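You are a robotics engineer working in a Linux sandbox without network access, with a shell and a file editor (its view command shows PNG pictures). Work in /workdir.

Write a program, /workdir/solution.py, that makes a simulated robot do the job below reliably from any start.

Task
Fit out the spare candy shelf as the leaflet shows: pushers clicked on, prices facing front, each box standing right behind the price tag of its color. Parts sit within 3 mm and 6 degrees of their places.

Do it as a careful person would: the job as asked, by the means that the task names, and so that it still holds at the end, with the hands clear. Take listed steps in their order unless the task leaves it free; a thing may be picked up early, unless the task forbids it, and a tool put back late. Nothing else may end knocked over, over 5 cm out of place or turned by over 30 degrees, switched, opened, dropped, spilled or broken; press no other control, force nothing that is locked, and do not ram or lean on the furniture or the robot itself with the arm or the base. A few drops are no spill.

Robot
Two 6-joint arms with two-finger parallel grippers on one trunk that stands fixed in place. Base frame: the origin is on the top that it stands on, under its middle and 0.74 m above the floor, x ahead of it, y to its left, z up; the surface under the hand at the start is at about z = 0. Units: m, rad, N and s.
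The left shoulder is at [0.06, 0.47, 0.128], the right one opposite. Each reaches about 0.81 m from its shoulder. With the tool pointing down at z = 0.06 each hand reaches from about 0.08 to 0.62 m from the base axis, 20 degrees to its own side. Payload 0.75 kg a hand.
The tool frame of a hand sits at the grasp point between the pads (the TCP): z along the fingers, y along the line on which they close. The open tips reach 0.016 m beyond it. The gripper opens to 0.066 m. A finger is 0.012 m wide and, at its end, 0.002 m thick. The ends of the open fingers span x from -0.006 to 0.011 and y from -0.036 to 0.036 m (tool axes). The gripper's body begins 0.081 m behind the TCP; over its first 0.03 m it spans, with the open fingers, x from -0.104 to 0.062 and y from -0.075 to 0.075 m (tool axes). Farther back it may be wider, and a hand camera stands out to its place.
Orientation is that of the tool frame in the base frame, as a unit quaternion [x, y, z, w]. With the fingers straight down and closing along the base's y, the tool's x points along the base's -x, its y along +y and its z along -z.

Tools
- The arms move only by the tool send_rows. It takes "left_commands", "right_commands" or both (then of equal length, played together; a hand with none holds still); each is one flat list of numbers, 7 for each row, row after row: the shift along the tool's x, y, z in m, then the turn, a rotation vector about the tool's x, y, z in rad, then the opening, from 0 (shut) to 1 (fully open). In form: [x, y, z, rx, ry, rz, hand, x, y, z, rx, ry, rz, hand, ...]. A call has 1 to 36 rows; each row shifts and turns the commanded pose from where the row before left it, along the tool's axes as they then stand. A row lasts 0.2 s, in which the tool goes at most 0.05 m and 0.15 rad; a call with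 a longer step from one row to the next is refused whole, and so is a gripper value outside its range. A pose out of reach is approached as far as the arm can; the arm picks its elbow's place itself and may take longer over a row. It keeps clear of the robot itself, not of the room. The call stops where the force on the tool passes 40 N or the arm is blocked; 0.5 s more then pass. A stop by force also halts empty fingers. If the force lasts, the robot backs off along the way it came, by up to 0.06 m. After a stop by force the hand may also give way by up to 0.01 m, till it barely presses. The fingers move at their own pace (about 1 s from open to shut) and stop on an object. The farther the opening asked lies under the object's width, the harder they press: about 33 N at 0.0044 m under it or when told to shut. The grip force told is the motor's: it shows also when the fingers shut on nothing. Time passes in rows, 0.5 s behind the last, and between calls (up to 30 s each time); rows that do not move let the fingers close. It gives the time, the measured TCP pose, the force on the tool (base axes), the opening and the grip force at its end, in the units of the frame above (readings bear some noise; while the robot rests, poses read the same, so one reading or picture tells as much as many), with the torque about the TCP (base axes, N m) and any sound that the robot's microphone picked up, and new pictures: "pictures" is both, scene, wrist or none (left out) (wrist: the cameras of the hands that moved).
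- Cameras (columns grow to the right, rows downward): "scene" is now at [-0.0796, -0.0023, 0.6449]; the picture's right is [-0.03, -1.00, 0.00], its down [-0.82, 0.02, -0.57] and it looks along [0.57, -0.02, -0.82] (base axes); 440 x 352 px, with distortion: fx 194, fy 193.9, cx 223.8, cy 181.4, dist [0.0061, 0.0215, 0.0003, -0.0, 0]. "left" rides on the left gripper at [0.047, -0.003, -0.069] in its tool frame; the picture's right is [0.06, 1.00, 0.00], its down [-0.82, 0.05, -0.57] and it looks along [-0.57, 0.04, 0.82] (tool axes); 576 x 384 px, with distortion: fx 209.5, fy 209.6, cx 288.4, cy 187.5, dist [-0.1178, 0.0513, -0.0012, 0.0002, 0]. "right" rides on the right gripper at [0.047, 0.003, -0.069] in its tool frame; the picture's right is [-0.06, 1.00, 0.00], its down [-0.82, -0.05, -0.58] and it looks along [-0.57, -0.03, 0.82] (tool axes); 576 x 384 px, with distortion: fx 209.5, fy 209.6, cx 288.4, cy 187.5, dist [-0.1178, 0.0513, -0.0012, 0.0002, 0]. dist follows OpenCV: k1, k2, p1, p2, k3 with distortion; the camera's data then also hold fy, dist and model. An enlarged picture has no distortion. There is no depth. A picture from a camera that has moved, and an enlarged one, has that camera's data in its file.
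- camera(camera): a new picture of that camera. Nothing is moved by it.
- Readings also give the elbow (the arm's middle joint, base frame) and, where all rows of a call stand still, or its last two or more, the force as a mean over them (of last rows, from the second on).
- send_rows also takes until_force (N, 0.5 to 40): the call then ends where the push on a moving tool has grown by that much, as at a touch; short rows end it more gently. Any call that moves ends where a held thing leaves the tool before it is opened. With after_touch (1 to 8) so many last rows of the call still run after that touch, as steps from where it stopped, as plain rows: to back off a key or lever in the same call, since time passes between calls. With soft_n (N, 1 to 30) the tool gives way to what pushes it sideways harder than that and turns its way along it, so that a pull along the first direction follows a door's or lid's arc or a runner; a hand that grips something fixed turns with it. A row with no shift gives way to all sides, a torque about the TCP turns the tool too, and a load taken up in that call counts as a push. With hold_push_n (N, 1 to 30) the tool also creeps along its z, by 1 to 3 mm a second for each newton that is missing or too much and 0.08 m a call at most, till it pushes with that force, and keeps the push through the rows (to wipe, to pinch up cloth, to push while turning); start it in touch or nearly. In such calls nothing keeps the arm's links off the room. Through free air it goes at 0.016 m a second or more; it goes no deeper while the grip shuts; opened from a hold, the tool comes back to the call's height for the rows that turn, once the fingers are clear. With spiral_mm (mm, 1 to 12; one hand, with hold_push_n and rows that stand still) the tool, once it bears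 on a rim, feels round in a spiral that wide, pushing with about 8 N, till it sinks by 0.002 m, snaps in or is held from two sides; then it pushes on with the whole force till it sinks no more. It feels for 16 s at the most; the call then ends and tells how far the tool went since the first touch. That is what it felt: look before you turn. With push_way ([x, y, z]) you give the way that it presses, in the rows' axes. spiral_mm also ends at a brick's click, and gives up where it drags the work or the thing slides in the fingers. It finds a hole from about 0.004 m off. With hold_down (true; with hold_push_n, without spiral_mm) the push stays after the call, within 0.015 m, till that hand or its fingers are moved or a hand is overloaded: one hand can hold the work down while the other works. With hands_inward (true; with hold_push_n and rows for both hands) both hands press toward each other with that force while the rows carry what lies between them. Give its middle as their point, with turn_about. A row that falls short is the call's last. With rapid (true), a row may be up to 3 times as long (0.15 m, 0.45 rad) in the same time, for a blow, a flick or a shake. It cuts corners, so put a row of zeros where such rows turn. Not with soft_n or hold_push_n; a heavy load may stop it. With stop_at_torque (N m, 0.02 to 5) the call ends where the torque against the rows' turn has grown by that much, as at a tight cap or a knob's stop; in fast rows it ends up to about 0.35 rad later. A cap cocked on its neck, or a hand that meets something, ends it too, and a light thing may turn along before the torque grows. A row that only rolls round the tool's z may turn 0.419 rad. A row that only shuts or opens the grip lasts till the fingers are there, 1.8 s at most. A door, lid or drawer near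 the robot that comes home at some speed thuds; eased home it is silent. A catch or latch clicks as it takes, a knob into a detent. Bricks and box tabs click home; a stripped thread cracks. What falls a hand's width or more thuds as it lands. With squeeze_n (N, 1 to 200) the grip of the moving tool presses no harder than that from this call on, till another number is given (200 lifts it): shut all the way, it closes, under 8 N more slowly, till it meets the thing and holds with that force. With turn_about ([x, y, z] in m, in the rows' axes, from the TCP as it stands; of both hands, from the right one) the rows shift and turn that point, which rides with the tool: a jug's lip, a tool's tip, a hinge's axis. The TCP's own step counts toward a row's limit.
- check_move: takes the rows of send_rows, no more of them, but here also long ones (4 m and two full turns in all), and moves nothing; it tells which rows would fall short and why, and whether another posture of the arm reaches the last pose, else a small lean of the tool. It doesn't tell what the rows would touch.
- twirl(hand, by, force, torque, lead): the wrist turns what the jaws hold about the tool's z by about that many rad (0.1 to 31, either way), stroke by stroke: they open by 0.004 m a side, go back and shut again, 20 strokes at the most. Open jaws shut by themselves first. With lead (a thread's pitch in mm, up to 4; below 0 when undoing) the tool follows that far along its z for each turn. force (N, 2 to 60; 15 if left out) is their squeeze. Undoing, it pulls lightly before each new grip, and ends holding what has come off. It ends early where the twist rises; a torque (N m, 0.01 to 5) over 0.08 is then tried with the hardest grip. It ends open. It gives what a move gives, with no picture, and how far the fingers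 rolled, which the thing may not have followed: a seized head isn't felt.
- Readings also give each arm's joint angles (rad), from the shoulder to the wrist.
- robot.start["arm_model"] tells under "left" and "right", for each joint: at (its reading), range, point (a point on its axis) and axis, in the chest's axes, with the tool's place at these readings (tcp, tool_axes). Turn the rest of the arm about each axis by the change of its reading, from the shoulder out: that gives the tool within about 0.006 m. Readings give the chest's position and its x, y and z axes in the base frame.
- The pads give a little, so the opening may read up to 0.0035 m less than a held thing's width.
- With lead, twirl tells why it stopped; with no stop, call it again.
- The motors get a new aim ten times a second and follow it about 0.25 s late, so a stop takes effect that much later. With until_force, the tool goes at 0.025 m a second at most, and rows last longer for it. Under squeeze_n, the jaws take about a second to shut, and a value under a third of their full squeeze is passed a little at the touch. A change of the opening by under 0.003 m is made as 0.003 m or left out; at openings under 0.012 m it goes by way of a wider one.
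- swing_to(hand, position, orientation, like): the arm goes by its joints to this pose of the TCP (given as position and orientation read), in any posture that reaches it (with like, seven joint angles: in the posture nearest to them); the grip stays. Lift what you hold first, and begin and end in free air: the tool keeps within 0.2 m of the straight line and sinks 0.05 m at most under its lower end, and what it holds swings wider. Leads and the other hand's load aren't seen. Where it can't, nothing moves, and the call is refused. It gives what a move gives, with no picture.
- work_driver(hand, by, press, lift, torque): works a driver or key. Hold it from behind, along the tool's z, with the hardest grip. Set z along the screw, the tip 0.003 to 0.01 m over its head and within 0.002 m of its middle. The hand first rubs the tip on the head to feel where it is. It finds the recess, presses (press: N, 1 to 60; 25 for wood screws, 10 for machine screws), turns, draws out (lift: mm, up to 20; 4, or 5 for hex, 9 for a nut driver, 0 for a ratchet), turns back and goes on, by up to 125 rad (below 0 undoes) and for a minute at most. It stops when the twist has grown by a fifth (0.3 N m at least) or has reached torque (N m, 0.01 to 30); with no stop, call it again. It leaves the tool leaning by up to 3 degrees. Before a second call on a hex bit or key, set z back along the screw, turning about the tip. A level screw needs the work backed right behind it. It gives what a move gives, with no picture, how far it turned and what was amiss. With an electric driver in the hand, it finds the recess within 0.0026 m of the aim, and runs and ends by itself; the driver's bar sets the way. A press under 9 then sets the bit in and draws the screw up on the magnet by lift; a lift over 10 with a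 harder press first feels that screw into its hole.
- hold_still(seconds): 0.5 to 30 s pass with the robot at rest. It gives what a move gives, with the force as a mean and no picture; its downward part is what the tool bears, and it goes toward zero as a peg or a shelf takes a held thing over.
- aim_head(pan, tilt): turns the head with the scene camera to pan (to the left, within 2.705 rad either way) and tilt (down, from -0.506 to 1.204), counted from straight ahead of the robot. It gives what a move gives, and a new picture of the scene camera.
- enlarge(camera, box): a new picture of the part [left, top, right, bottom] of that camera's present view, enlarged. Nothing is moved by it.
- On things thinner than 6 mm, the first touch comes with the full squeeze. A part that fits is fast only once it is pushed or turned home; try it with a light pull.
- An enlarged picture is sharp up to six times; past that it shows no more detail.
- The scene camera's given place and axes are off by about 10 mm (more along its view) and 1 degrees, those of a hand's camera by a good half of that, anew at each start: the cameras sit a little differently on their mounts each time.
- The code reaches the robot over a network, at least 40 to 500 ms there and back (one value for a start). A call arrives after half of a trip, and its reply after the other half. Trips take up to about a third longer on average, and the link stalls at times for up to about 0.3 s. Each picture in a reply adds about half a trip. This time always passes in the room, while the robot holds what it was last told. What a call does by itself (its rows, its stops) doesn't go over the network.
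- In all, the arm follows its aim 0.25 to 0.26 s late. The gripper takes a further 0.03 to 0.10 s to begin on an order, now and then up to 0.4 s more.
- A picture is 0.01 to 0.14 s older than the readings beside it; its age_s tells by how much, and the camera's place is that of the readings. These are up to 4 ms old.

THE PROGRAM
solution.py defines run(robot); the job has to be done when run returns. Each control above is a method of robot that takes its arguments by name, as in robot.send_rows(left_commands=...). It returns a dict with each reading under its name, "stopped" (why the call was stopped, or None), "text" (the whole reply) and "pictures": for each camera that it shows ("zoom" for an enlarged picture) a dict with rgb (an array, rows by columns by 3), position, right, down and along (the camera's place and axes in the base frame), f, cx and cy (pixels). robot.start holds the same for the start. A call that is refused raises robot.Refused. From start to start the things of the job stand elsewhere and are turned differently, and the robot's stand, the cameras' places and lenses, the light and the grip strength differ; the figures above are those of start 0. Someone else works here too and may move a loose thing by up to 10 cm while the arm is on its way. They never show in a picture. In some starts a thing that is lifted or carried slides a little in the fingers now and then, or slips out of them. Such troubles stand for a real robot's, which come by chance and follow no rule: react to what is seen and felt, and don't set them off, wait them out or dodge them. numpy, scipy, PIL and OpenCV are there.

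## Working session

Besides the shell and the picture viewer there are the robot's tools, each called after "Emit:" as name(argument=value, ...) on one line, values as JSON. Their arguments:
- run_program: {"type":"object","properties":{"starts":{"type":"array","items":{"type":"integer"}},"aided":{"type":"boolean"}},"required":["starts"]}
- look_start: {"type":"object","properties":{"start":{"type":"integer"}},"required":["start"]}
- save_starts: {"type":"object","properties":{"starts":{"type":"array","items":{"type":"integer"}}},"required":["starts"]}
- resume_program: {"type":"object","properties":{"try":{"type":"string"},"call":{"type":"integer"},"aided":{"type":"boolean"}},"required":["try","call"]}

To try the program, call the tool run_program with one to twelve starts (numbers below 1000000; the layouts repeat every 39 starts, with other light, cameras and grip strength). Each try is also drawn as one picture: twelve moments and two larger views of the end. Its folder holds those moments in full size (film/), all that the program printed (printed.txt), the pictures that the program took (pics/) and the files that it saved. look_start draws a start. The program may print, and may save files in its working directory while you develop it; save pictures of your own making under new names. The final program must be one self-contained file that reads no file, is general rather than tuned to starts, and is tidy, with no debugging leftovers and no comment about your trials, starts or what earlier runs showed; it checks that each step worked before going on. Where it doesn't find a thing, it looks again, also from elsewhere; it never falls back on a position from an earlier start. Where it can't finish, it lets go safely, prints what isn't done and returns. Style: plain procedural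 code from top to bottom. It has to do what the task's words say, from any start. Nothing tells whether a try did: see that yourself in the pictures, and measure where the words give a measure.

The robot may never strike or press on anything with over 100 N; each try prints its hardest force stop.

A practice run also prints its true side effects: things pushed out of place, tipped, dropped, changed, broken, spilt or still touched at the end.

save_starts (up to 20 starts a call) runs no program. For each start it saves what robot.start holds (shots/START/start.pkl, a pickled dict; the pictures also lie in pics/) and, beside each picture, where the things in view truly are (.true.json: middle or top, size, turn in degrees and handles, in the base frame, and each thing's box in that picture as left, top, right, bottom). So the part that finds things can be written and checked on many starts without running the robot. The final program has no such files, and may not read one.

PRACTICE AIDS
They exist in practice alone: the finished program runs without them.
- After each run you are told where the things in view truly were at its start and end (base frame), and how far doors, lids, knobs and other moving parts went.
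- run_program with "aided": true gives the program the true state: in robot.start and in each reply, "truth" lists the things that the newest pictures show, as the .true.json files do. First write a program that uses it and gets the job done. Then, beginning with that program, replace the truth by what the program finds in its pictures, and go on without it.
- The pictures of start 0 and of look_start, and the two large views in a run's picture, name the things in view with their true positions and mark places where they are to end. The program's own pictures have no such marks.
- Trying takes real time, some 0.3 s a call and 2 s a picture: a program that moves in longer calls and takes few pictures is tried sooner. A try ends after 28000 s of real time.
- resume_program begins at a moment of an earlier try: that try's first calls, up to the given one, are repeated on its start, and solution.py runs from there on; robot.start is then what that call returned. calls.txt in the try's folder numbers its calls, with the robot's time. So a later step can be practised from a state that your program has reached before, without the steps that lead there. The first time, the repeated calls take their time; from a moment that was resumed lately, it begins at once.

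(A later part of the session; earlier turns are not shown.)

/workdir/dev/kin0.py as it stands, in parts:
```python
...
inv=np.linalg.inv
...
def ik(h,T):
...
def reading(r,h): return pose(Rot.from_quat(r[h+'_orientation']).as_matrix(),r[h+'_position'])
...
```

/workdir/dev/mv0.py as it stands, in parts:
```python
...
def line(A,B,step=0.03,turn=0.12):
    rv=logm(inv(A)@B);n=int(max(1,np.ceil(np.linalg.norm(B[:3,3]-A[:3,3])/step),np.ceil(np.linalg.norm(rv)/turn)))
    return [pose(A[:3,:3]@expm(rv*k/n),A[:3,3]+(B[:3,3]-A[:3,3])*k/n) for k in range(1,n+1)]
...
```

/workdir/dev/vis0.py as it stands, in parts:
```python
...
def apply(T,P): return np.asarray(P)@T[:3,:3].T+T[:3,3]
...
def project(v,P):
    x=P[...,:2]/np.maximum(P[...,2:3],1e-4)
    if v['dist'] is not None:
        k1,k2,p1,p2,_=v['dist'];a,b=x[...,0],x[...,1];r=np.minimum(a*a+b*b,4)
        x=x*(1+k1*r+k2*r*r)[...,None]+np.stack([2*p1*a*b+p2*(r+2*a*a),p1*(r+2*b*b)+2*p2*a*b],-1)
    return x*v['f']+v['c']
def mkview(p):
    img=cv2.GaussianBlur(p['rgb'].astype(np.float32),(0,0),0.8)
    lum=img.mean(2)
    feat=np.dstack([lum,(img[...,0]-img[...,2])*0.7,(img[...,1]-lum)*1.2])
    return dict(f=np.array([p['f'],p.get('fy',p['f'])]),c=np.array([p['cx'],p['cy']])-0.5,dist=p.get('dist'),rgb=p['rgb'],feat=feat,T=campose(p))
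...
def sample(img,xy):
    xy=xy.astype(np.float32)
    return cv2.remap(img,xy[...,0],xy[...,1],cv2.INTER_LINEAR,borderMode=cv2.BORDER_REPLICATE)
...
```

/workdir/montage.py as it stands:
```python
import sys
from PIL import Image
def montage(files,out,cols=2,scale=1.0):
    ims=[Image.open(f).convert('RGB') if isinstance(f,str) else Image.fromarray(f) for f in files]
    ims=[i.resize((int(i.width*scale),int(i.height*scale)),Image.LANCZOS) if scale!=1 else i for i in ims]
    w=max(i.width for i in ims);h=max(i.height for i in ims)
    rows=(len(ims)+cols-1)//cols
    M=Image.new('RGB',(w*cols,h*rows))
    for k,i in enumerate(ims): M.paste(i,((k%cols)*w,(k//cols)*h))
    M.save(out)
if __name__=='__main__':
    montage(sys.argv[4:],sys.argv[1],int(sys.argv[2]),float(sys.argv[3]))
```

```bash
cd /workdir; grep -E "^(down|lat|up|top|until|still|back|swing|after|hold|spiral|[0-9] )" runs/007_start0/printed.txt | sed 's/  */ /g' | cut -c1-190; grep -iE "stop|touch|swing" runs/007_start0/printed.txt; ls runs/007_start0/pics | grep png | tr '\n' ' '
```

```text
0 True [1.3855 0.2321 2.1424 2.8887 0.8199 2.9447] [ 0.1221 -0.0597 0.1902]
1 True [1.3855 0.2321 2.1424 2.8887 0.8199 2.9447] [ 0.1221 -0.0597 0.1902]
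2 True [1.3855 0.2321 2.1424 2.8887 0.8199 1.3739] [ 0.1221 -0.0597 0.1902]
3 True [ 1.3855 0.2321 2.1424 2.8887 0.8199 -1.7677] [ 0.1221 -0.0597 0.1902]
4 True [ 1.3855 0.2321 2.1424 2.8887 0.8199 -0.1969] [ 0.1221 -0.0597 0.1902]
5 True [ 1.3855 0.2321 2.1424 2.8887 0.8199 -0.1969] [ 0.1221 -0.0597 0.1902]
down cmd [ 170. -160. 48.] pos [ 172.1 -159.8 52.3] F [-0.35, 0.88, 2.67] dq [ 1.3114 11.1092 2.5961 9.0658 -4.7162 -3.8843] None 62.7
down cmd [ 170. -160. 46.] pos [ 172.4 -159.2 49.8] F [-0.42, 0.53, 2.41] dq [ 1.5585 8.3062 4.3215 9.114 -3.6371 -3.7234] None 64.1
down cmd [ 170. -160. 44.] pos [ 172.5 -158.5 48.1] F [0.42, 1.08, 2.71] dq [ 1.1307 7.0322 7.2869 9.1523 -5.3319 -4.2115] None 65.5
down cmd [ 170. -160. 42.] pos [ 172.7 -158.1 46.4] F [-0.09, 0.73, 2.73] dq [ 1.295 6.4834 9.2988 9.1862 -6.794 -4.1065] None 67.0
down cmd [ 170. -160. 40.] pos [ 172.6 -158.5 44.9] F [-0.34, 0.83, 2.81] dq [ 1.4166 8.7571 8.3154 9.2221 -8.0836 -4.047 ] None 68.4
down cmd [ 170. -160. 38.] pos [ 172.5 -158.4 42.7] F [-0.5, 0.49, 2.54] dq [ 1.0288 8.2824 8.176 9.2777 -7.4728 -4.5228] None 69.8
down cmd [ 170. -160. 36.] pos [ 173. -157.2 39.9] F [0.07, 0.36, 2.16] dq [ 1.2362 3.1126 11.9984 9.3329 -6.1241 -4.4091] None 71.2
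down cmd [ 170. -160. 34.] pos [ 173.3 -156.8 38.6] F [0.22, 0.91, 2.48] dq [ 1.6841 3.3668 14.6401 9.3557 -9.0169 -4.0039] None 72.6
down cmd [ 170. -160. 32.] pos [ 172.8 -157.8 36.4] F [0.09, 0.85, 2.87] dq [ 1.2754 6.12 10.0429 9.4235 -7.1763 -4.5181] None 74.0
down cmd [ 170. -160. 30.] pos [ 173. -157.3 35.2] F [0.16, 0.7, 2.61] dq [ 1.3377 6.4612 13.0021 9.4486 -10.4764 -4.4971] None 75.4
down cmd [ 170. -160. 28.] pos [ 173.2 -156.7 34. ] F [0.13, 1.11, 2.56] dq [ 1.2984 6.5787 16.2984 9.4743 -13.8907 -4.5772] None 76.8
down cmd [ 170. -160. 26.] pos [ 173.1 -157.1 31.4] F [0.08, 1.17, 2.59] dq [ 0.6864 7.9202 11.9069 11.1453 -8.2992 -6.322 ] None 78.3
down cmd [ 170. -160. 24.] pos [ 173.3 -156.7 29.5] F [0.32, 0.85, 2.37] dq [ 0.8509 7.0634 13.6159 11.1972 -9.1504 -6.2415] None 79.7
down cmd [ 170. -160. 22.] pos [ 173.1 -156.9 27. ] F [0.14, 0.61, 2.61] dq [ 0.0794 5.77 13.3931 12.1419 -9.531 -7.6799] None 81.1
down cmd [ 170. -160. 20.] pos [ 173.1 -156.6 24.2] F [0.13, 0.36, 2.54] dq [ 0.9183 3.0017 13.9954 9.7279 -8.0075 -3.3624] None 82.5
down cmd [ 170. -160. 18.] pos [ 173.3 -156.2 22.7] F [0.66, 0.66, 2.81] dq [ 1.082 3.0627 16.172 9.7636 -10.2441 -3.2553] None 83.9
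down cmd [ 170. -160. 16.] pos [ 172.7 -157. 20.2] F [0.54, 1.23, 2.64] dq [-0.5489 5.9225 9.8728 11.5129 -4.2719 -6.1214] None 85.3
down cmd [ 170. -160. 14.] pos [ 172.7 -157.9 18.1] F [0.6, 0.71, 2.48] dq [-0.0494 7.039 7.8672 12.4764 -5.2777 -8.3182] None 86.8
down cmd [ 170. -160. 12.] pos [ 172.6 -157.5 16.8] F [0.1, 1.22, 2.89] dq [ 0.4003 7.5172 10.3476 9.971 -8.8879 -6.2336] None 88.2
down cmd [ 170. -160. 10.] pos [ 172.7 -158. 16. ] F [-1.67, -1.17, 7.07] dq [ 1.1933 11.5805 9.7774 9.9905 -12.3751 -5.4777] None 89.6
down cmd [ 170. -160. 8.] pos [ 172.7 -158. 16. ] F [-2.47, -2.37, 12.03] dq [ 1.1933 16.3947 11.6768 9.9905 -19.0888 -5.4777] None 91.0
down cmd [ 170. -160. 6.] pos [ 172.6 -158. 16. ] F [-3.18, -6.29, 18.77] dq [ 0.9078 21.3352 13.4012 9.9943 -25.7557 -5.7661] None 92.4
down cmd [ 170. -160. 4.] pos [ 172.6 -158. 16. ] F [-4.09, -7.52, 22.96] dq [ 0.9078 26.2255 15.2093 9.9943 -32.4542 -5.7661] None 93.8
lat cmd [ 172. -160. 4.] pos [ 172.6 -158. 16. ] F [-4.54, -7.03, 23.14] dq [ -4.8107 27.9384 12.5964 9.9943 -31.5542 -11.4845] None 95.2
lat cmd [ 174. -160. 4.] pos [ 172.6 -158. 15.9] F [-6.87, -9.8, 24.43] dq [-10.0858 30.433 8.3703 9.0766 -27.9179 -12.1588] None 96.7
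lat cmd [ 176. -160. 4.] pos [ 172.6 -158.1 15.9] F [-8.1, -12.69, 25.7] dq [-14.0952 33.0808 4.3734 5.5829 -25.3377 -11.8349] None 98.1
lat cmd [ 178. -160. 4.] pos [ 172.6 -158.1 15.9] F [-9.61, -14.0, 26.03] dq [-20.1485 33.8988 3.0781 6.4817 -26.7409 -16.4835] None 99.5
lat cmd [ 176. -160. 4.] pos [ 172.6 -158.1 15.9] F [-8.27, -12.23, 24.54] dq [-14.5014 32.1056 5.8233 6.4817 -27.693 -10.8363] None 100.9
lat cmd [ 174. -160. 4.] pos [ 172.7 -158.1 15.9] F [-6.76, -10.71, 25.51] dq [ -8.5445 30.2506 8.6546 6.4775 -28.6679 -4.8765] None 102.3
lat cmd [ 172. -160. 4.] pos [ 172.7 -158.1 15.9] F [-4.86, -8.92, 25.32] dq [ -1.7277 28.1549 11.8478 3.9582 -30.446 -2.3733] None 103.8
lat cmd [ 170. -160. 4.] pos [ 172.7 -158. 15.9] F [-3.22, -7.75, 26.53] dq [ 2.7355 26.5383 14.3065 6.5477 -30.6324 -3.6427] None 105.2
lat cmd [ 170. -158. 4.] pos [ 172.7 -158. 15.9] F [-4.29, -11.65, 26.14] dq [ 4.7572 31.3278 6.9927 6.5477 -28.1081 -1.621 ] None 106.6
lat cmd [ 170. -156. 4.] pos [ 172.7 -157.9 16. ] F [-5.39, -16.07, 26.39] dq [ 5.5055 36.4444 -0.3961 9.1288 -25.1891 -4.5989] None 108.0
lat cmd [ 170. -154. 4.] pos [ 172.8 -157.9 16. ] F [-5.75, -17.79, 27.2] dq [ 6.9549 39.1782 -4.7106 10.9015 -27.3998 -6.3115] None 109.4
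lat cmd [ 170. -152. 4.] pos [ 173. -157.8 16. ] F [-6.79, -22.18, 30.06] dq [ 8.9105 39.25 -5.1192 11.8302 -35.287 -6.9184] None 110.8
lat cmd [ 170. -154. 4.] pos [ 172.9 -157.8 16. ] F [-5.28, -16.86, 30.63] dq [ 6.6729 34.5447 2.1415 11.8302 -37.8449 -9.1564] None 112.3
lat cmd [ 170. -156. 4.] pos [ 172.9 -157.8 15.9] F [-4.45, -12.46, 30.41] dq [ 4.6967 29.5212 9.404 11.8336 -40.0839 -11.1379] None 113.7
lat cmd [ 170. -158. 4.] pos [ 172.8 -157.8 15.9] F [-3.63, -8.75, 28.72] dq [ 2.8129 25.8097 15.1541 10.9732 -40.2296 -12.464 ] None 115.1
lat cmd [ 170. -160. 4.] pos [ 172.7 -157.9 16. ] F [-3.72, -7.24, 29.02] dq [ -0.0727 26.2115 15.2102 12.6076 -31.8317 -16.4946] None 116.5
up cmd [ 170. -160. 6.] pos [ 172.7 -157.9 16. ] F [-2.24, -6.35, 23.66] dq [ -0.0727 21.3212 13.4021 12.6076 -25.1333 -16.4946] None 117.9
up cmd [ 170. -160. 8.] pos [ 172.7 -157.9 15.9] F [-2.05, -6.41, 18.8] dq [ -0.0727 16.2355 11.4456 12.6115 -18.091 -16.5004] None 119.3
up cmd [ 170. -160. 10.] pos [ 172.7 -157.9 15.9] F [-1.36, -3.73, 14.6] dq [ -0.0727 11.4212 9.5461 12.6115 -11.3773 -16.5004] None 120.8
up cmd [ 170. -160. 12.] pos [ 172.7 -157.9 15.9] F [0.21, -0.27, 9.33] dq [ -0.0727 6.6454 7.6012 12.6115 -4.6566 -16.5004] None 122.2
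up cmd [ 170. -160. 14.] pos [ 172.7 -157.9 15.9] F [-0.98, -1.15, 4.59] dq [ -0.0611 1.9181 5.5964 12.5857 2.0945 -12.4716] None 123.6
up cmd [ 170. -160. 16.] pos [ 172. -159.7 15.5] F [-0.51, -0.46, -0.23] dq [ -0.3676 -5.2586 5.4635 12.7392 -3.2471 -12.8261] None 125.0
up cmd [ 170. -160. 18.] pos [ 171.5 -160.5 15.6] F [-0.63, -0.39, -1.64] dq [ -0.6523 -9.5975 3.3407 11.9517 -1.2114 -10.5656] None 126.4
up cmd [ 170. -160. 20.] pos [ 171.3 -162. 15.8] F [-0.04, 0.44, -2.6] dq [ -0.9151 -12.868 0.0495 14.5284 -0.3273 -12.5017] None 127.8
top cmd [ 170. -160. 50.] pos [ 171.1 -163.6 43. ] F [-0.24, 0.01, -3.41] dq [ 0.0772 -16.6864 -6.3833 13.5884 3.6091 -11.8852] None 129.8
until cmd [ 170. -160. 50.] pos [ 172.9 -157.1 15.8] F [0.6, 3.2, 1.8] dq [ -1.4337 -78.5209 -35.3335 15.1393 124.1067 -13.5488] stopped in row 5 (right hand): the force on the tool changed 
still cmd [ 170. -160. 50.] pos [ 172.9 -157.1 15.9] F [0.87, 3.4, 1.15] dq [ -1.4337 -78.2879 -35.2311 15.1347 123.7712 -13.542 ] None 134.1
back20 cmd [ 170. -160. 50.] pos [ 170.8 -163.3 31.1] F [-0.84, -0.36, -4.14] dq [ -0.7138 -41.3772 -22.16 13.2299 45.9869 -6.9034] None 135.9
swing cmd [ 170. -160. 100.] pos [ 168.6 -165.9 87.7] F [-0.4, 0.2, -3.6] dq [ 0.067 -20.3982 -21.2193 3.5159 8.7852 -1.52 ] None 137.2
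after cmd [ 170. -160. 50.] pos [ 170.7 -158.8 49. ] F [0.83, 0.65, 2.46] dq [ -0.8321 -10.1203 9.5244 3.2466 -6.9482 -2.6908] None 139.2
until cmd [ 170. -160. 50.] pos [ 169. -162.3 15.4] F [-0.6, -1.8, 0.0] dq [ -0.7569 -78.5605 -37.1174 0.4868 96.7084 0.9224] stopped in row 5 (right hand): the force on the tool changed by 
hold5 cmd [ 170. -160. 50.] pos [ 170. -160.9 15.6] F [0.71, -2.27, 6.83] dq [ -1.107 -77.3713 -37.8613 4.4158 105.7966 -6.0294] None 144.5
still cmd [ 170. -160. 50.] pos [ 170. -160.9 15.6] F [0.95, -2.49, 6.37] dq [ -1.107 -77.3713 -37.8613 4.4158 105.7966 -6.0294] None 145.9
spiral cmd [ 170. -160. 50.] pos [ 169.7 -160.8 15.7] F [-0.06, -2.44, 10.26] dq [ -1.4845 -66.1969 -53.8246 3.2102 131.439 -9.6454] None 163.2
still cmd [ 170. -160. 50.] pos [ 169.7 -160.8 15.7] F [2.83, -2.89, 12.1] dq [ -1.4845 -66.1969 -53.8246 3.2102 131.439 -9.6454] None 164.6
back30 cmd [ 170. -160. 50.] pos [ 164.4 -169.3 31.3] F [0.43, -0.42, -4.04] dq [ -6.2303 -28.9444 -39.0512 -1.1565 33.8352 -11.5178] None 166.6
until cmd [ 170. -160.   50.] pos [ 172.9 -157.1   15.8] F [0.6, 3.2, 1.8] dq [ -1.4337 -78.5209 -35.3335  15.1393 124.1067 -13.5488] stopped in row 5 (right hand): the force on the tool changed by as much as was asked; the commanded pose now lies on the row's line, as far along as the tool got 132.7
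stopped in row 5 (right hand): the force on the tool changed by as much as was asked; the commanded pose now lies on the row's line, as far along as the tool got
swing cmd [ 170. -160.  100.] pos [ 168.6 -165.9   87.7] F [-0.4, 0.2, -3.6] dq [  0.067  -20.3982 -21.2193   3.5159   8.7852  -1.52  ] None 137.2
until cmd [ 170. -160.   50.] pos [ 169.  -162.3   15.4] F [-0.6, -1.8, 0.0] dq [ -0.7569 -78.5605 -37.1174   0.4868  96.7084   0.9224] stopped in row 5 (right hand): the force on the tool changed by as much as was asked; the commanded pose now lies on the row's line, as far along as the tool got 141.7
the right tool went since the first touch: [0.0, 0.0, 0.0]
000_left.png 000_right.png 000_scene.png 004_scene.png 008_scene.png 009_zoom.png 010_zoom.png 011_left.png 013_scene.png 014_zoom.png 015_zoom.png 016_left.png 019_scene.png 020_zoom.png 021_zoom.png 022_left.png 025_scene.png 026_zoom.png 027_zoom.png 028_left.png 031_scene.png 032_zoom.png 033_zoom.png 034_left.png 036_scene.png 037_zoom.png 038_zoom.png 039_left.png 
```

```bash
cd /workdir && cat > dev/a2.py <<'E'
exec(open('dev/kin0.py').read())
L=pickle.load(open('runs/006_start0/log.pkl','rb'))
M=[x for x in L if x[0]=='move' and x[1].startswith('fr')]
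T0=M[73][3]
for _,tag,h,c,r in M[73:]:
    q=ik(h,reading(r,h));qc=ik(h,c)
    print(tag,np.round((c[:3,3]-T0[:3,3])*1000,1),np.round((np.array(r[h+'_position'])-T0[:3,3])*1000,1),np.round((qc-q)*1000).astype(int))
E
python3 dev/a2.py | sed 's/  */ /g' | awk '{printf "%s%s", $0, (NR%2? "   |   ":"\n")}'; python3 montage.py m1.png 3 1.2 runs/007_start0/pics/{009,014,020,026,032,037}_zoom.png
```

```text
fr [0. 0. 0.] [-0.2 1.5 5.3] [-6 5 9 13 -4 -7]   |   fr0 [1. 0. 0.] [-0.1 1.7 2.2] [-7 2 5 11 -2 -6]
fr0 [2. 0. 0.] [-0.3 1.3 0.8] [-8 2 2 11 -3 -9]   |   fr0 [3. 0. 0.] [ 0.5 0.1 -0.5] [-7 2 -1 12 -4 -8]
fr0 [4. 0. 0.] [ 1.2 -0.3 -0.9] [-7 3 -5 12 -2 -7]   |   fr0 [5. 0. 0.] [ 2.7 -0.7 -0.7] [-5 4 -7 10 -1 -4]
fr0 [6. 0. 0.] [ 4.3 -0.9 -0.2] [-4 3 -4 10 -3 -4]   |   fr0 [5. 0. 0.] [ 4.4 -0.8 -0.1] [-2 0 2 10 -6 -3]
fr0 [4. 0. 0.] [ 4.7 -0.6 0. ] [-1 -2 7 11 -7 -3]   |   fr0 [3. 0. 0.] [ 4.8 -0.5 0. ] [ 1 -5 10 9 -7 0]
fr0 [2. 0. 0.] [ 4.9 -0.8 -1.3] [ 2 -7 9 10 -3 2]   |   fr0 [1. 0. 0.] [ 4. -1.7 -3.8] [ 3 -9 5 11 -1 -1]
fr0 [0. 0. 0.] [ 4. -1.7 -3.8] [ 4 -11 9 11 -3 0]   |   fr0 [-1. 0. 0.] [ 3.5 -2.5 -6.9] [ 6 -14 4 10 1 0]
fr0 [-2. 0. 0.] [ 2.7 -2.5 -7.3] [ 7 -16 6 8 -1 3]   |   fr0 [-3. 0. 0.] [ 1.1 -2.4 -10. ] [ 5 -18 0 9 6 4]
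fr0 [-4. 0. 0.] [ 0.4 -2.4 -10.8] [ 6 -22 5 8 0 4]   |   fr0 [-5. 0. 0.] [ -0.8 -1.7 -10.7] [ 5 -23 7 8 0 3]
fr0 [-6. 0. 0.] [-1.7 -1.5 -9.7] [ 6 -22 9 7 -1 3]   |   fr0 [-5. 0. 0.] [ -2. -1.8 -10.2] [ 4 -20 3 8 1 1]
fr0 [-4. 0. 0.] [ -2.3 -2.2 -10.4] [ 2 -17 -1 9 0 0]   |   fr0 [-3. 0. 0.] [ -2.3 -2.2 -10.3] [ 1 -15 -5 9 2 -1]
fr0 [-2. 0. 0.] [ -2.4 -2.2 -10.2] [ -1 -12 -9 9 4 -2]   |   fr0 [-1. 0. 0.] [ -2.5 -2.3 -10.2] [ -2 -9 -14 9 6 -3]
fr0 [0. 0. 0.] [-2.4 -1.8 -9.7] [ -4 -8 -15 10 6 -6]   |   fr1 [0. 1. 0.] [-1.5 -1.1 -7.8] [ -2 -5 -14 8 6 -1]
fr1 [0. 2. 0.] [-0.9 -0.3 -5.1] [ -1 -2 -10 8 1 0]   |   fr1 [0. 3. 0.] [-0.4 0.5 -3.8] [ 0 0 -10 7 2 1]
fr1 [0. 4. 0.] [ 0.3 1. -2.3] [ 2 3 -10 7 2 1]   |   fr1 [0. 5. 0.] [ 1.1 1.5 -0.7] [ 3 5 -9 8 1 0]
fr1 [0. 6. 0.] [ 2.1 2.6 -0.1] [ 5 3 -3 8 -2 0]   |   fr1 [0. 5. 0.] [ 2.1 2.6 -0.1] [ 3 0 1 8 -4 -2]
fr1 [0. 4. 0.] [2.6 3. 0.1] [ 2 -1 3 8 2 -3]   |   fr1 [0. 3. 0.] [ 2.3 2.5 -1.3] [ 1 -4 4 9 2 -6]
fr1 [0. 2. 0.] [ 2.3 2.5 -1.3] [ 0 -7 9 9 0 -6]   |   fr1 [0. 1. 0.] [ 2.1 2.2 -1.8] [ -2 -10 12 12 -2 -7]
fr1 [0. 0. 0.] [ 1. 1.5 -3.8] [ -3 -12 10 10 -2 -5]   |   fr1 [ 0. -1. 0.] [ 0.4 1.1 -4.9] [ -6 -14 10 12 0 -7]
fr1 [ 0. -2. 0.] [ 0.4 1.1 -4.9] [ -7 -17 14 12 -1 -9]   |   fr1 [ 0. -3. 0.] [-0.4 -0.1 -7.4] [ -7 -19 11 10 0 -6]
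fr1 [ 0. -4. 0.] [-0.5 -1.1 -8.9] [ -7 -22 11 10 0 -5]   |   fr1 [ 0. -5. 0.] [ 0.4 -1.8 -8.8] [ -7 -25 16 11 -2 -7]
fr1 [ 0. -6. 0.] [-0.3 -3.1 -9.8] [ -7 -25 13 10 -3 -5]   |   fr1 [ 0. -5. 0.] [-0.4 -3.2 -9.7] [ -6 -22 8 10 -1 -3]
fr1 [ 0. -4. 0.] [-0.3 -3.2 -9.7] [ -4 -19 4 9 0 -1]   |   fr1 [ 0. -3. 0.] [-0.3 -3.2 -9.7] [ -3 -17 0 8 1 1]
fr1 [ 0. -2. 0.] [-0.3 -3.2 -9.7] [ -1 -14 -4 7 2 3]   |   fr1 [ 0. -1. 0.] [ 0.1 -2.7 -8.1] [ 0 -12 -4 6 0 3]
fr1 [0. 0. 0.] [ 0.1 -2.7 -8.1] [ 2 -9 -9 6 2 3]   |   fr2 [0. 0. 1.] [ 0.6 -2.3 -6.7] [ 2 -11 -4 6 -1 2]
fr2 [0. 0. 2.] [ 0.5 -2.3 -6.7] [ 2 -11 -7 5 2 3]   |   fr2 [0. 0. 3.] [ 0.2 -2.7 -6.8] [ 2 -12 -9 5 2 4]
fr2 [0. 0. 4.] [ 0.4 -2. -5.1] [ 1 -12 -7 5 3 3]   |   fr2 [0. 0. 5.] [ 0. -2.4 -5.3] [ 1 -13 -7 7 1 2]
fr2 [0. 0. 6.] [ 0. -2.4 -5.3] [ 1 -14 -10 7 4 3]   |   fr2 [0. 0. 5.] [ 0. -2.4 -5.3] [ 1 -13 -7 7 1 2]
fr2 [0. 0. 4.] [ 0. -2.4 -5.2] [ 1 -12 -5 8 -2 0]   |   fr2 [0. 0. 3.] [ 0.4 -2.1 -5.1] [ 1 -13 -1 6 -4 1]
fr2 [0. 0. 2.] [ 0.4 -2.1 -5.1] [ 1 -12 1 7 -7 0]   |   fr2 [0. 0. 1.] [ 1.5 -1.7 -4.6] [ 2 -10 2 8 -3 0]
fr2 [0. 0. 0.] [ 0.7 -2.1 -5. ] [ 2 -9 3 7 -9 -1]   |   fr2 [ 0. 0. -1.] [ 0.9 -2. -4.9] [ 2 -7 3 8 -8 -1]
fr2 [ 0. 0. -2.] [ 1.8 -1.4 -4.5] [ 2 -8 9 8 -9 -5]   |   fr2 [ 0. 0. -3.] [ 2.3 -1. -4.3] [ 1 -7 11 12 -9 -7]
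fr2 [ 0. 0. -4.] [ 2.7 -0.6 -4.2] [ 2 -6 12 10 -7 -6]   |   fr2 [ 0. 0. -5.] [ 2.9 -0.5 -4.3] [ 2 -4 11 10 -5 -8]
fr2 [ 0. 0. -6.] [ 3. -0.3 -4.5] [ 2 -4 14 11 -7 -9]   |   fr2 [ 0. 0. -5.] [ 2.5 -0.6 -5.4] [ 2 -5 8 8 -3 -6]
fr2 [ 0. 0. -4.] [ 2. -0.9 -5.9] [ 1 -6 7 10 -4 -7]   |   fr2 [ 0. 0. -3.] [ 1.2 -1.7 -5.9] [ 1 -7 6 10 -9 -6]
fr2 [ 0. 0. -2.] [ 1.1 -1.8 -5.9] [ 1 -7 3 9 -6 -5]   |   fr2 [ 0. 0. -1.] [ 0.8 -1.6 -4.7] [ 1 -8 5 8 -9 -3]
fr2 [0. 0. 0.] [ 0.4 -1.9 -4.8] [ 1 -9 3 8 -8 -4]   |   
```

View /workdir/m1.png

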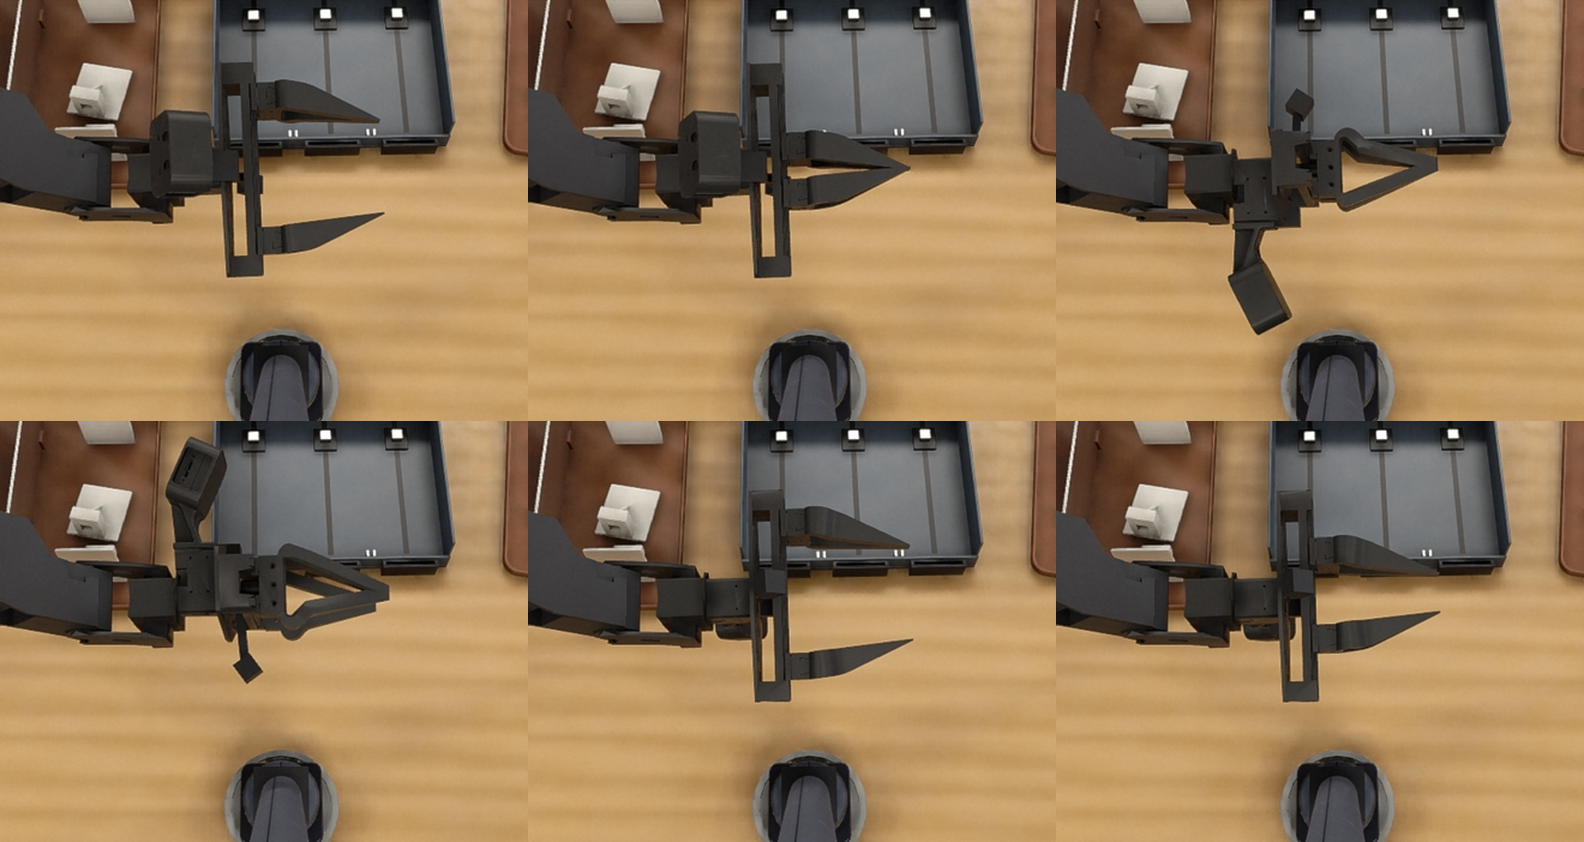

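```bash
cd /workdir && cat > dev/a3.py <<'E'
exec(open('dev/kin0.py').read());exec(open('dev/vis0.py').read())
from montage import montage
L=pickle.load(open('runs/007_start0/log.pkl','rb'))
ims=[]
last=None
for x in L:
    if x[0]=='move': last=x
    if x[0]=='pic' and x[1] in('side0','side1','side2','side5') and 'zoom' in x[4]['pictures']:
        p=x[4]['pictures']['zoom']
        if p['f']>800: continue
        v=mkview(p);T=reading(last[4],'left')
        # rectify on the plane through the tool axis
        Toc=inv(v['T'])@T
        a=0 if x[1]=='side2' else 1
        zz,uu=np.meshgrid(np.arange(-220,30,1/3),np.arange(-120,120,1/3))
        P=np.zeros(zz.shape+(3,));P[...,2]=zz*1e-3;P[...,a]=uu*1e-3
        uv=project(v,apply(Toc,P))
        im=sample((255*(p['rgb']/255.)**0.55).astype(np.uint8),uv)
        for z in range(-220,30,20):
            cv2.line(im,((z+220)*3,0),((z+220)*3,720),(255,0,0) if z==0 else (0,255,255),1);cv2.putText(im,str(z),((z+220)*3+2,12),0,0.4,(255,255,0),1)
        for u in range(-120,120,20):
            cv2.line(im,(0,(u+120)*3),(750,(u+120)*3),(255,0,0) if u==0 else (0,255,255),1);cv2.putText(im,str(u),(2,(u+120)*3-2),0,0.4,(255,255,0),1)
        ims.append(im);print(x[1],last[4]['left_grip_width'])
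montage(ims,'m1.png',2)
E
PYTHONPATH=. python3 dev/a3.py;python3 montage.py m2.png 3 1.0 runs/007_start0/pics/{011,016,039}_left.png runs/007_start0/pics/{015,021,038}_zoom.png
```

```text
Traceback (most recent call last):
  File "/workdir/dev/a3.py", line 1, in <module>
    exec(open('dev/kin0.py').read());exec(open('dev/vis0.py').read())
                                     ~~~~^^^^^^^^^^^^^^^^^^^^^^^^^^^^
  File "<string>", line 1, in <module>
ModuleNotFoundError: No module named 'cv2'
```

View /workdir/m1.png

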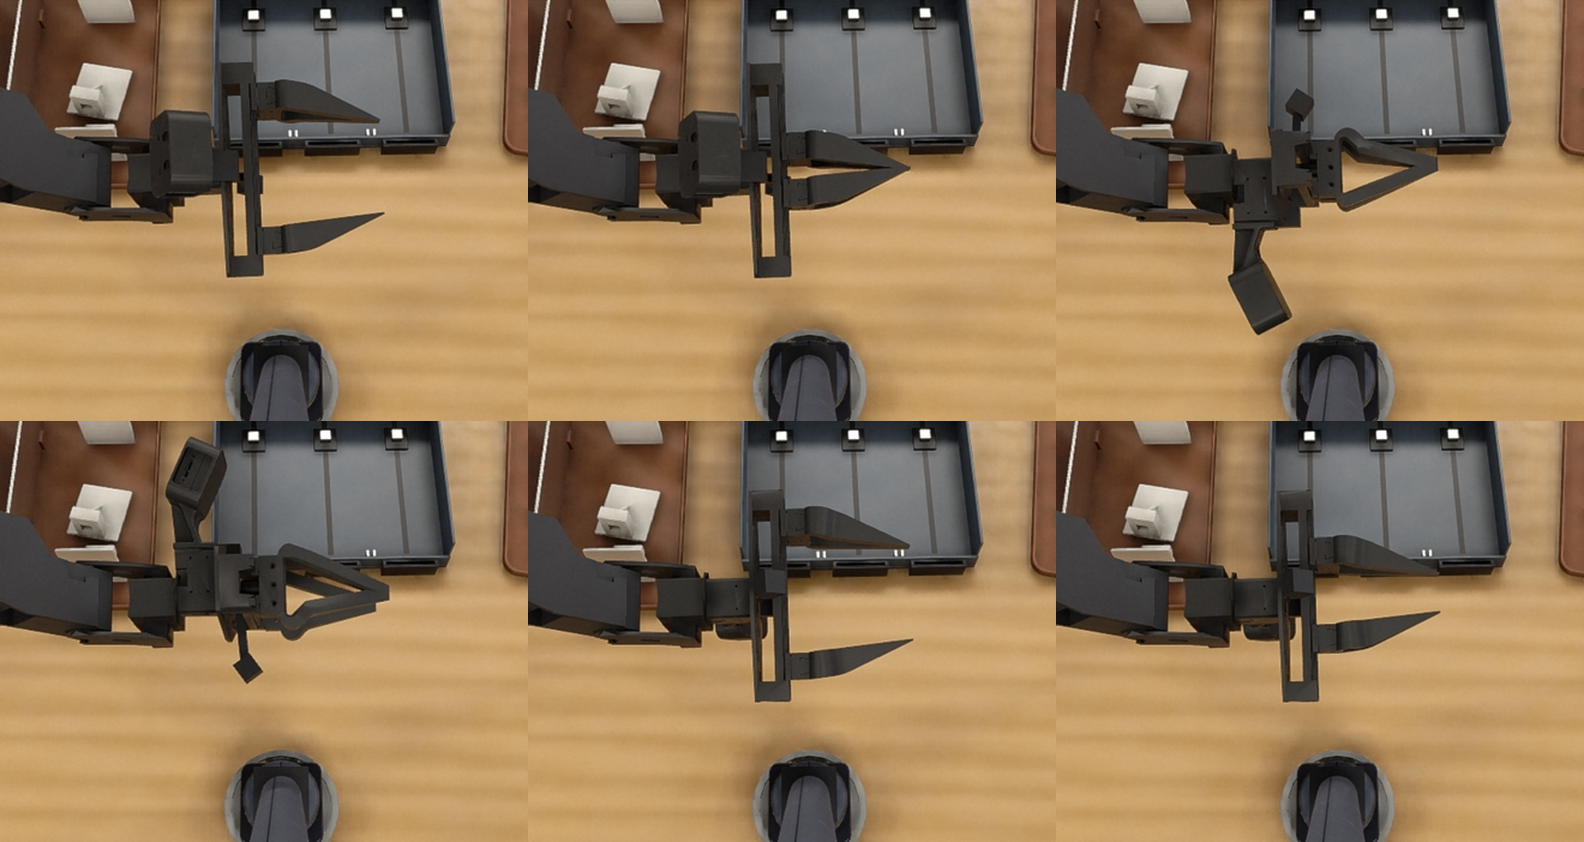

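View /workdir/m2.png

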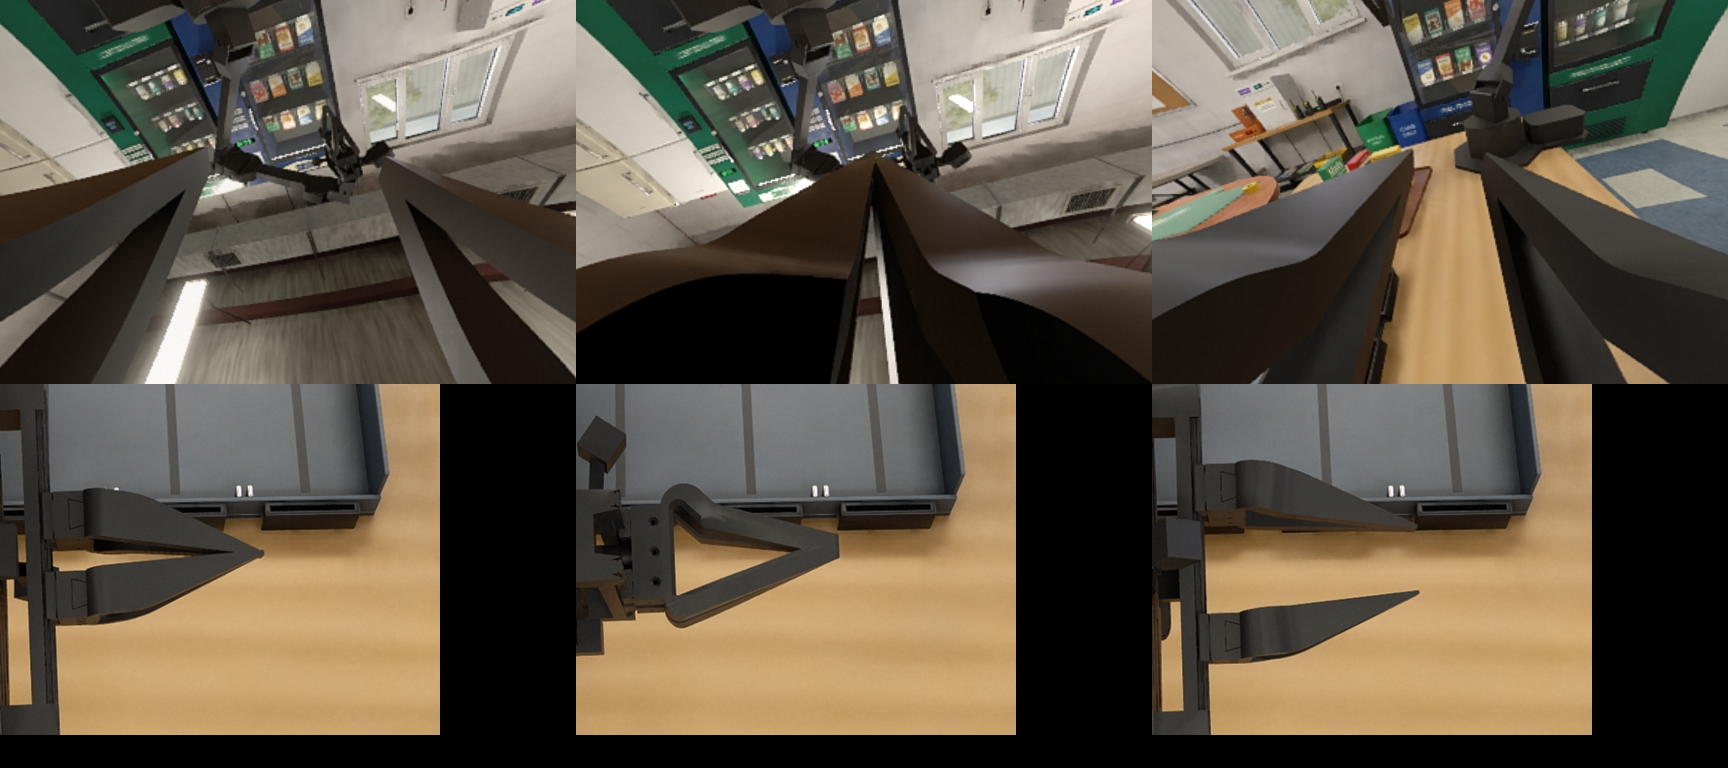

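```bash
cd /workdir && echo $PYTHONPATH; sed -i '1i import sys;sys.path.append(".")' dev/a3.py && python3 dev/a3.py
```

```text
side0 0.066
side1 0.0
side2 0.0
side5 0.026
```

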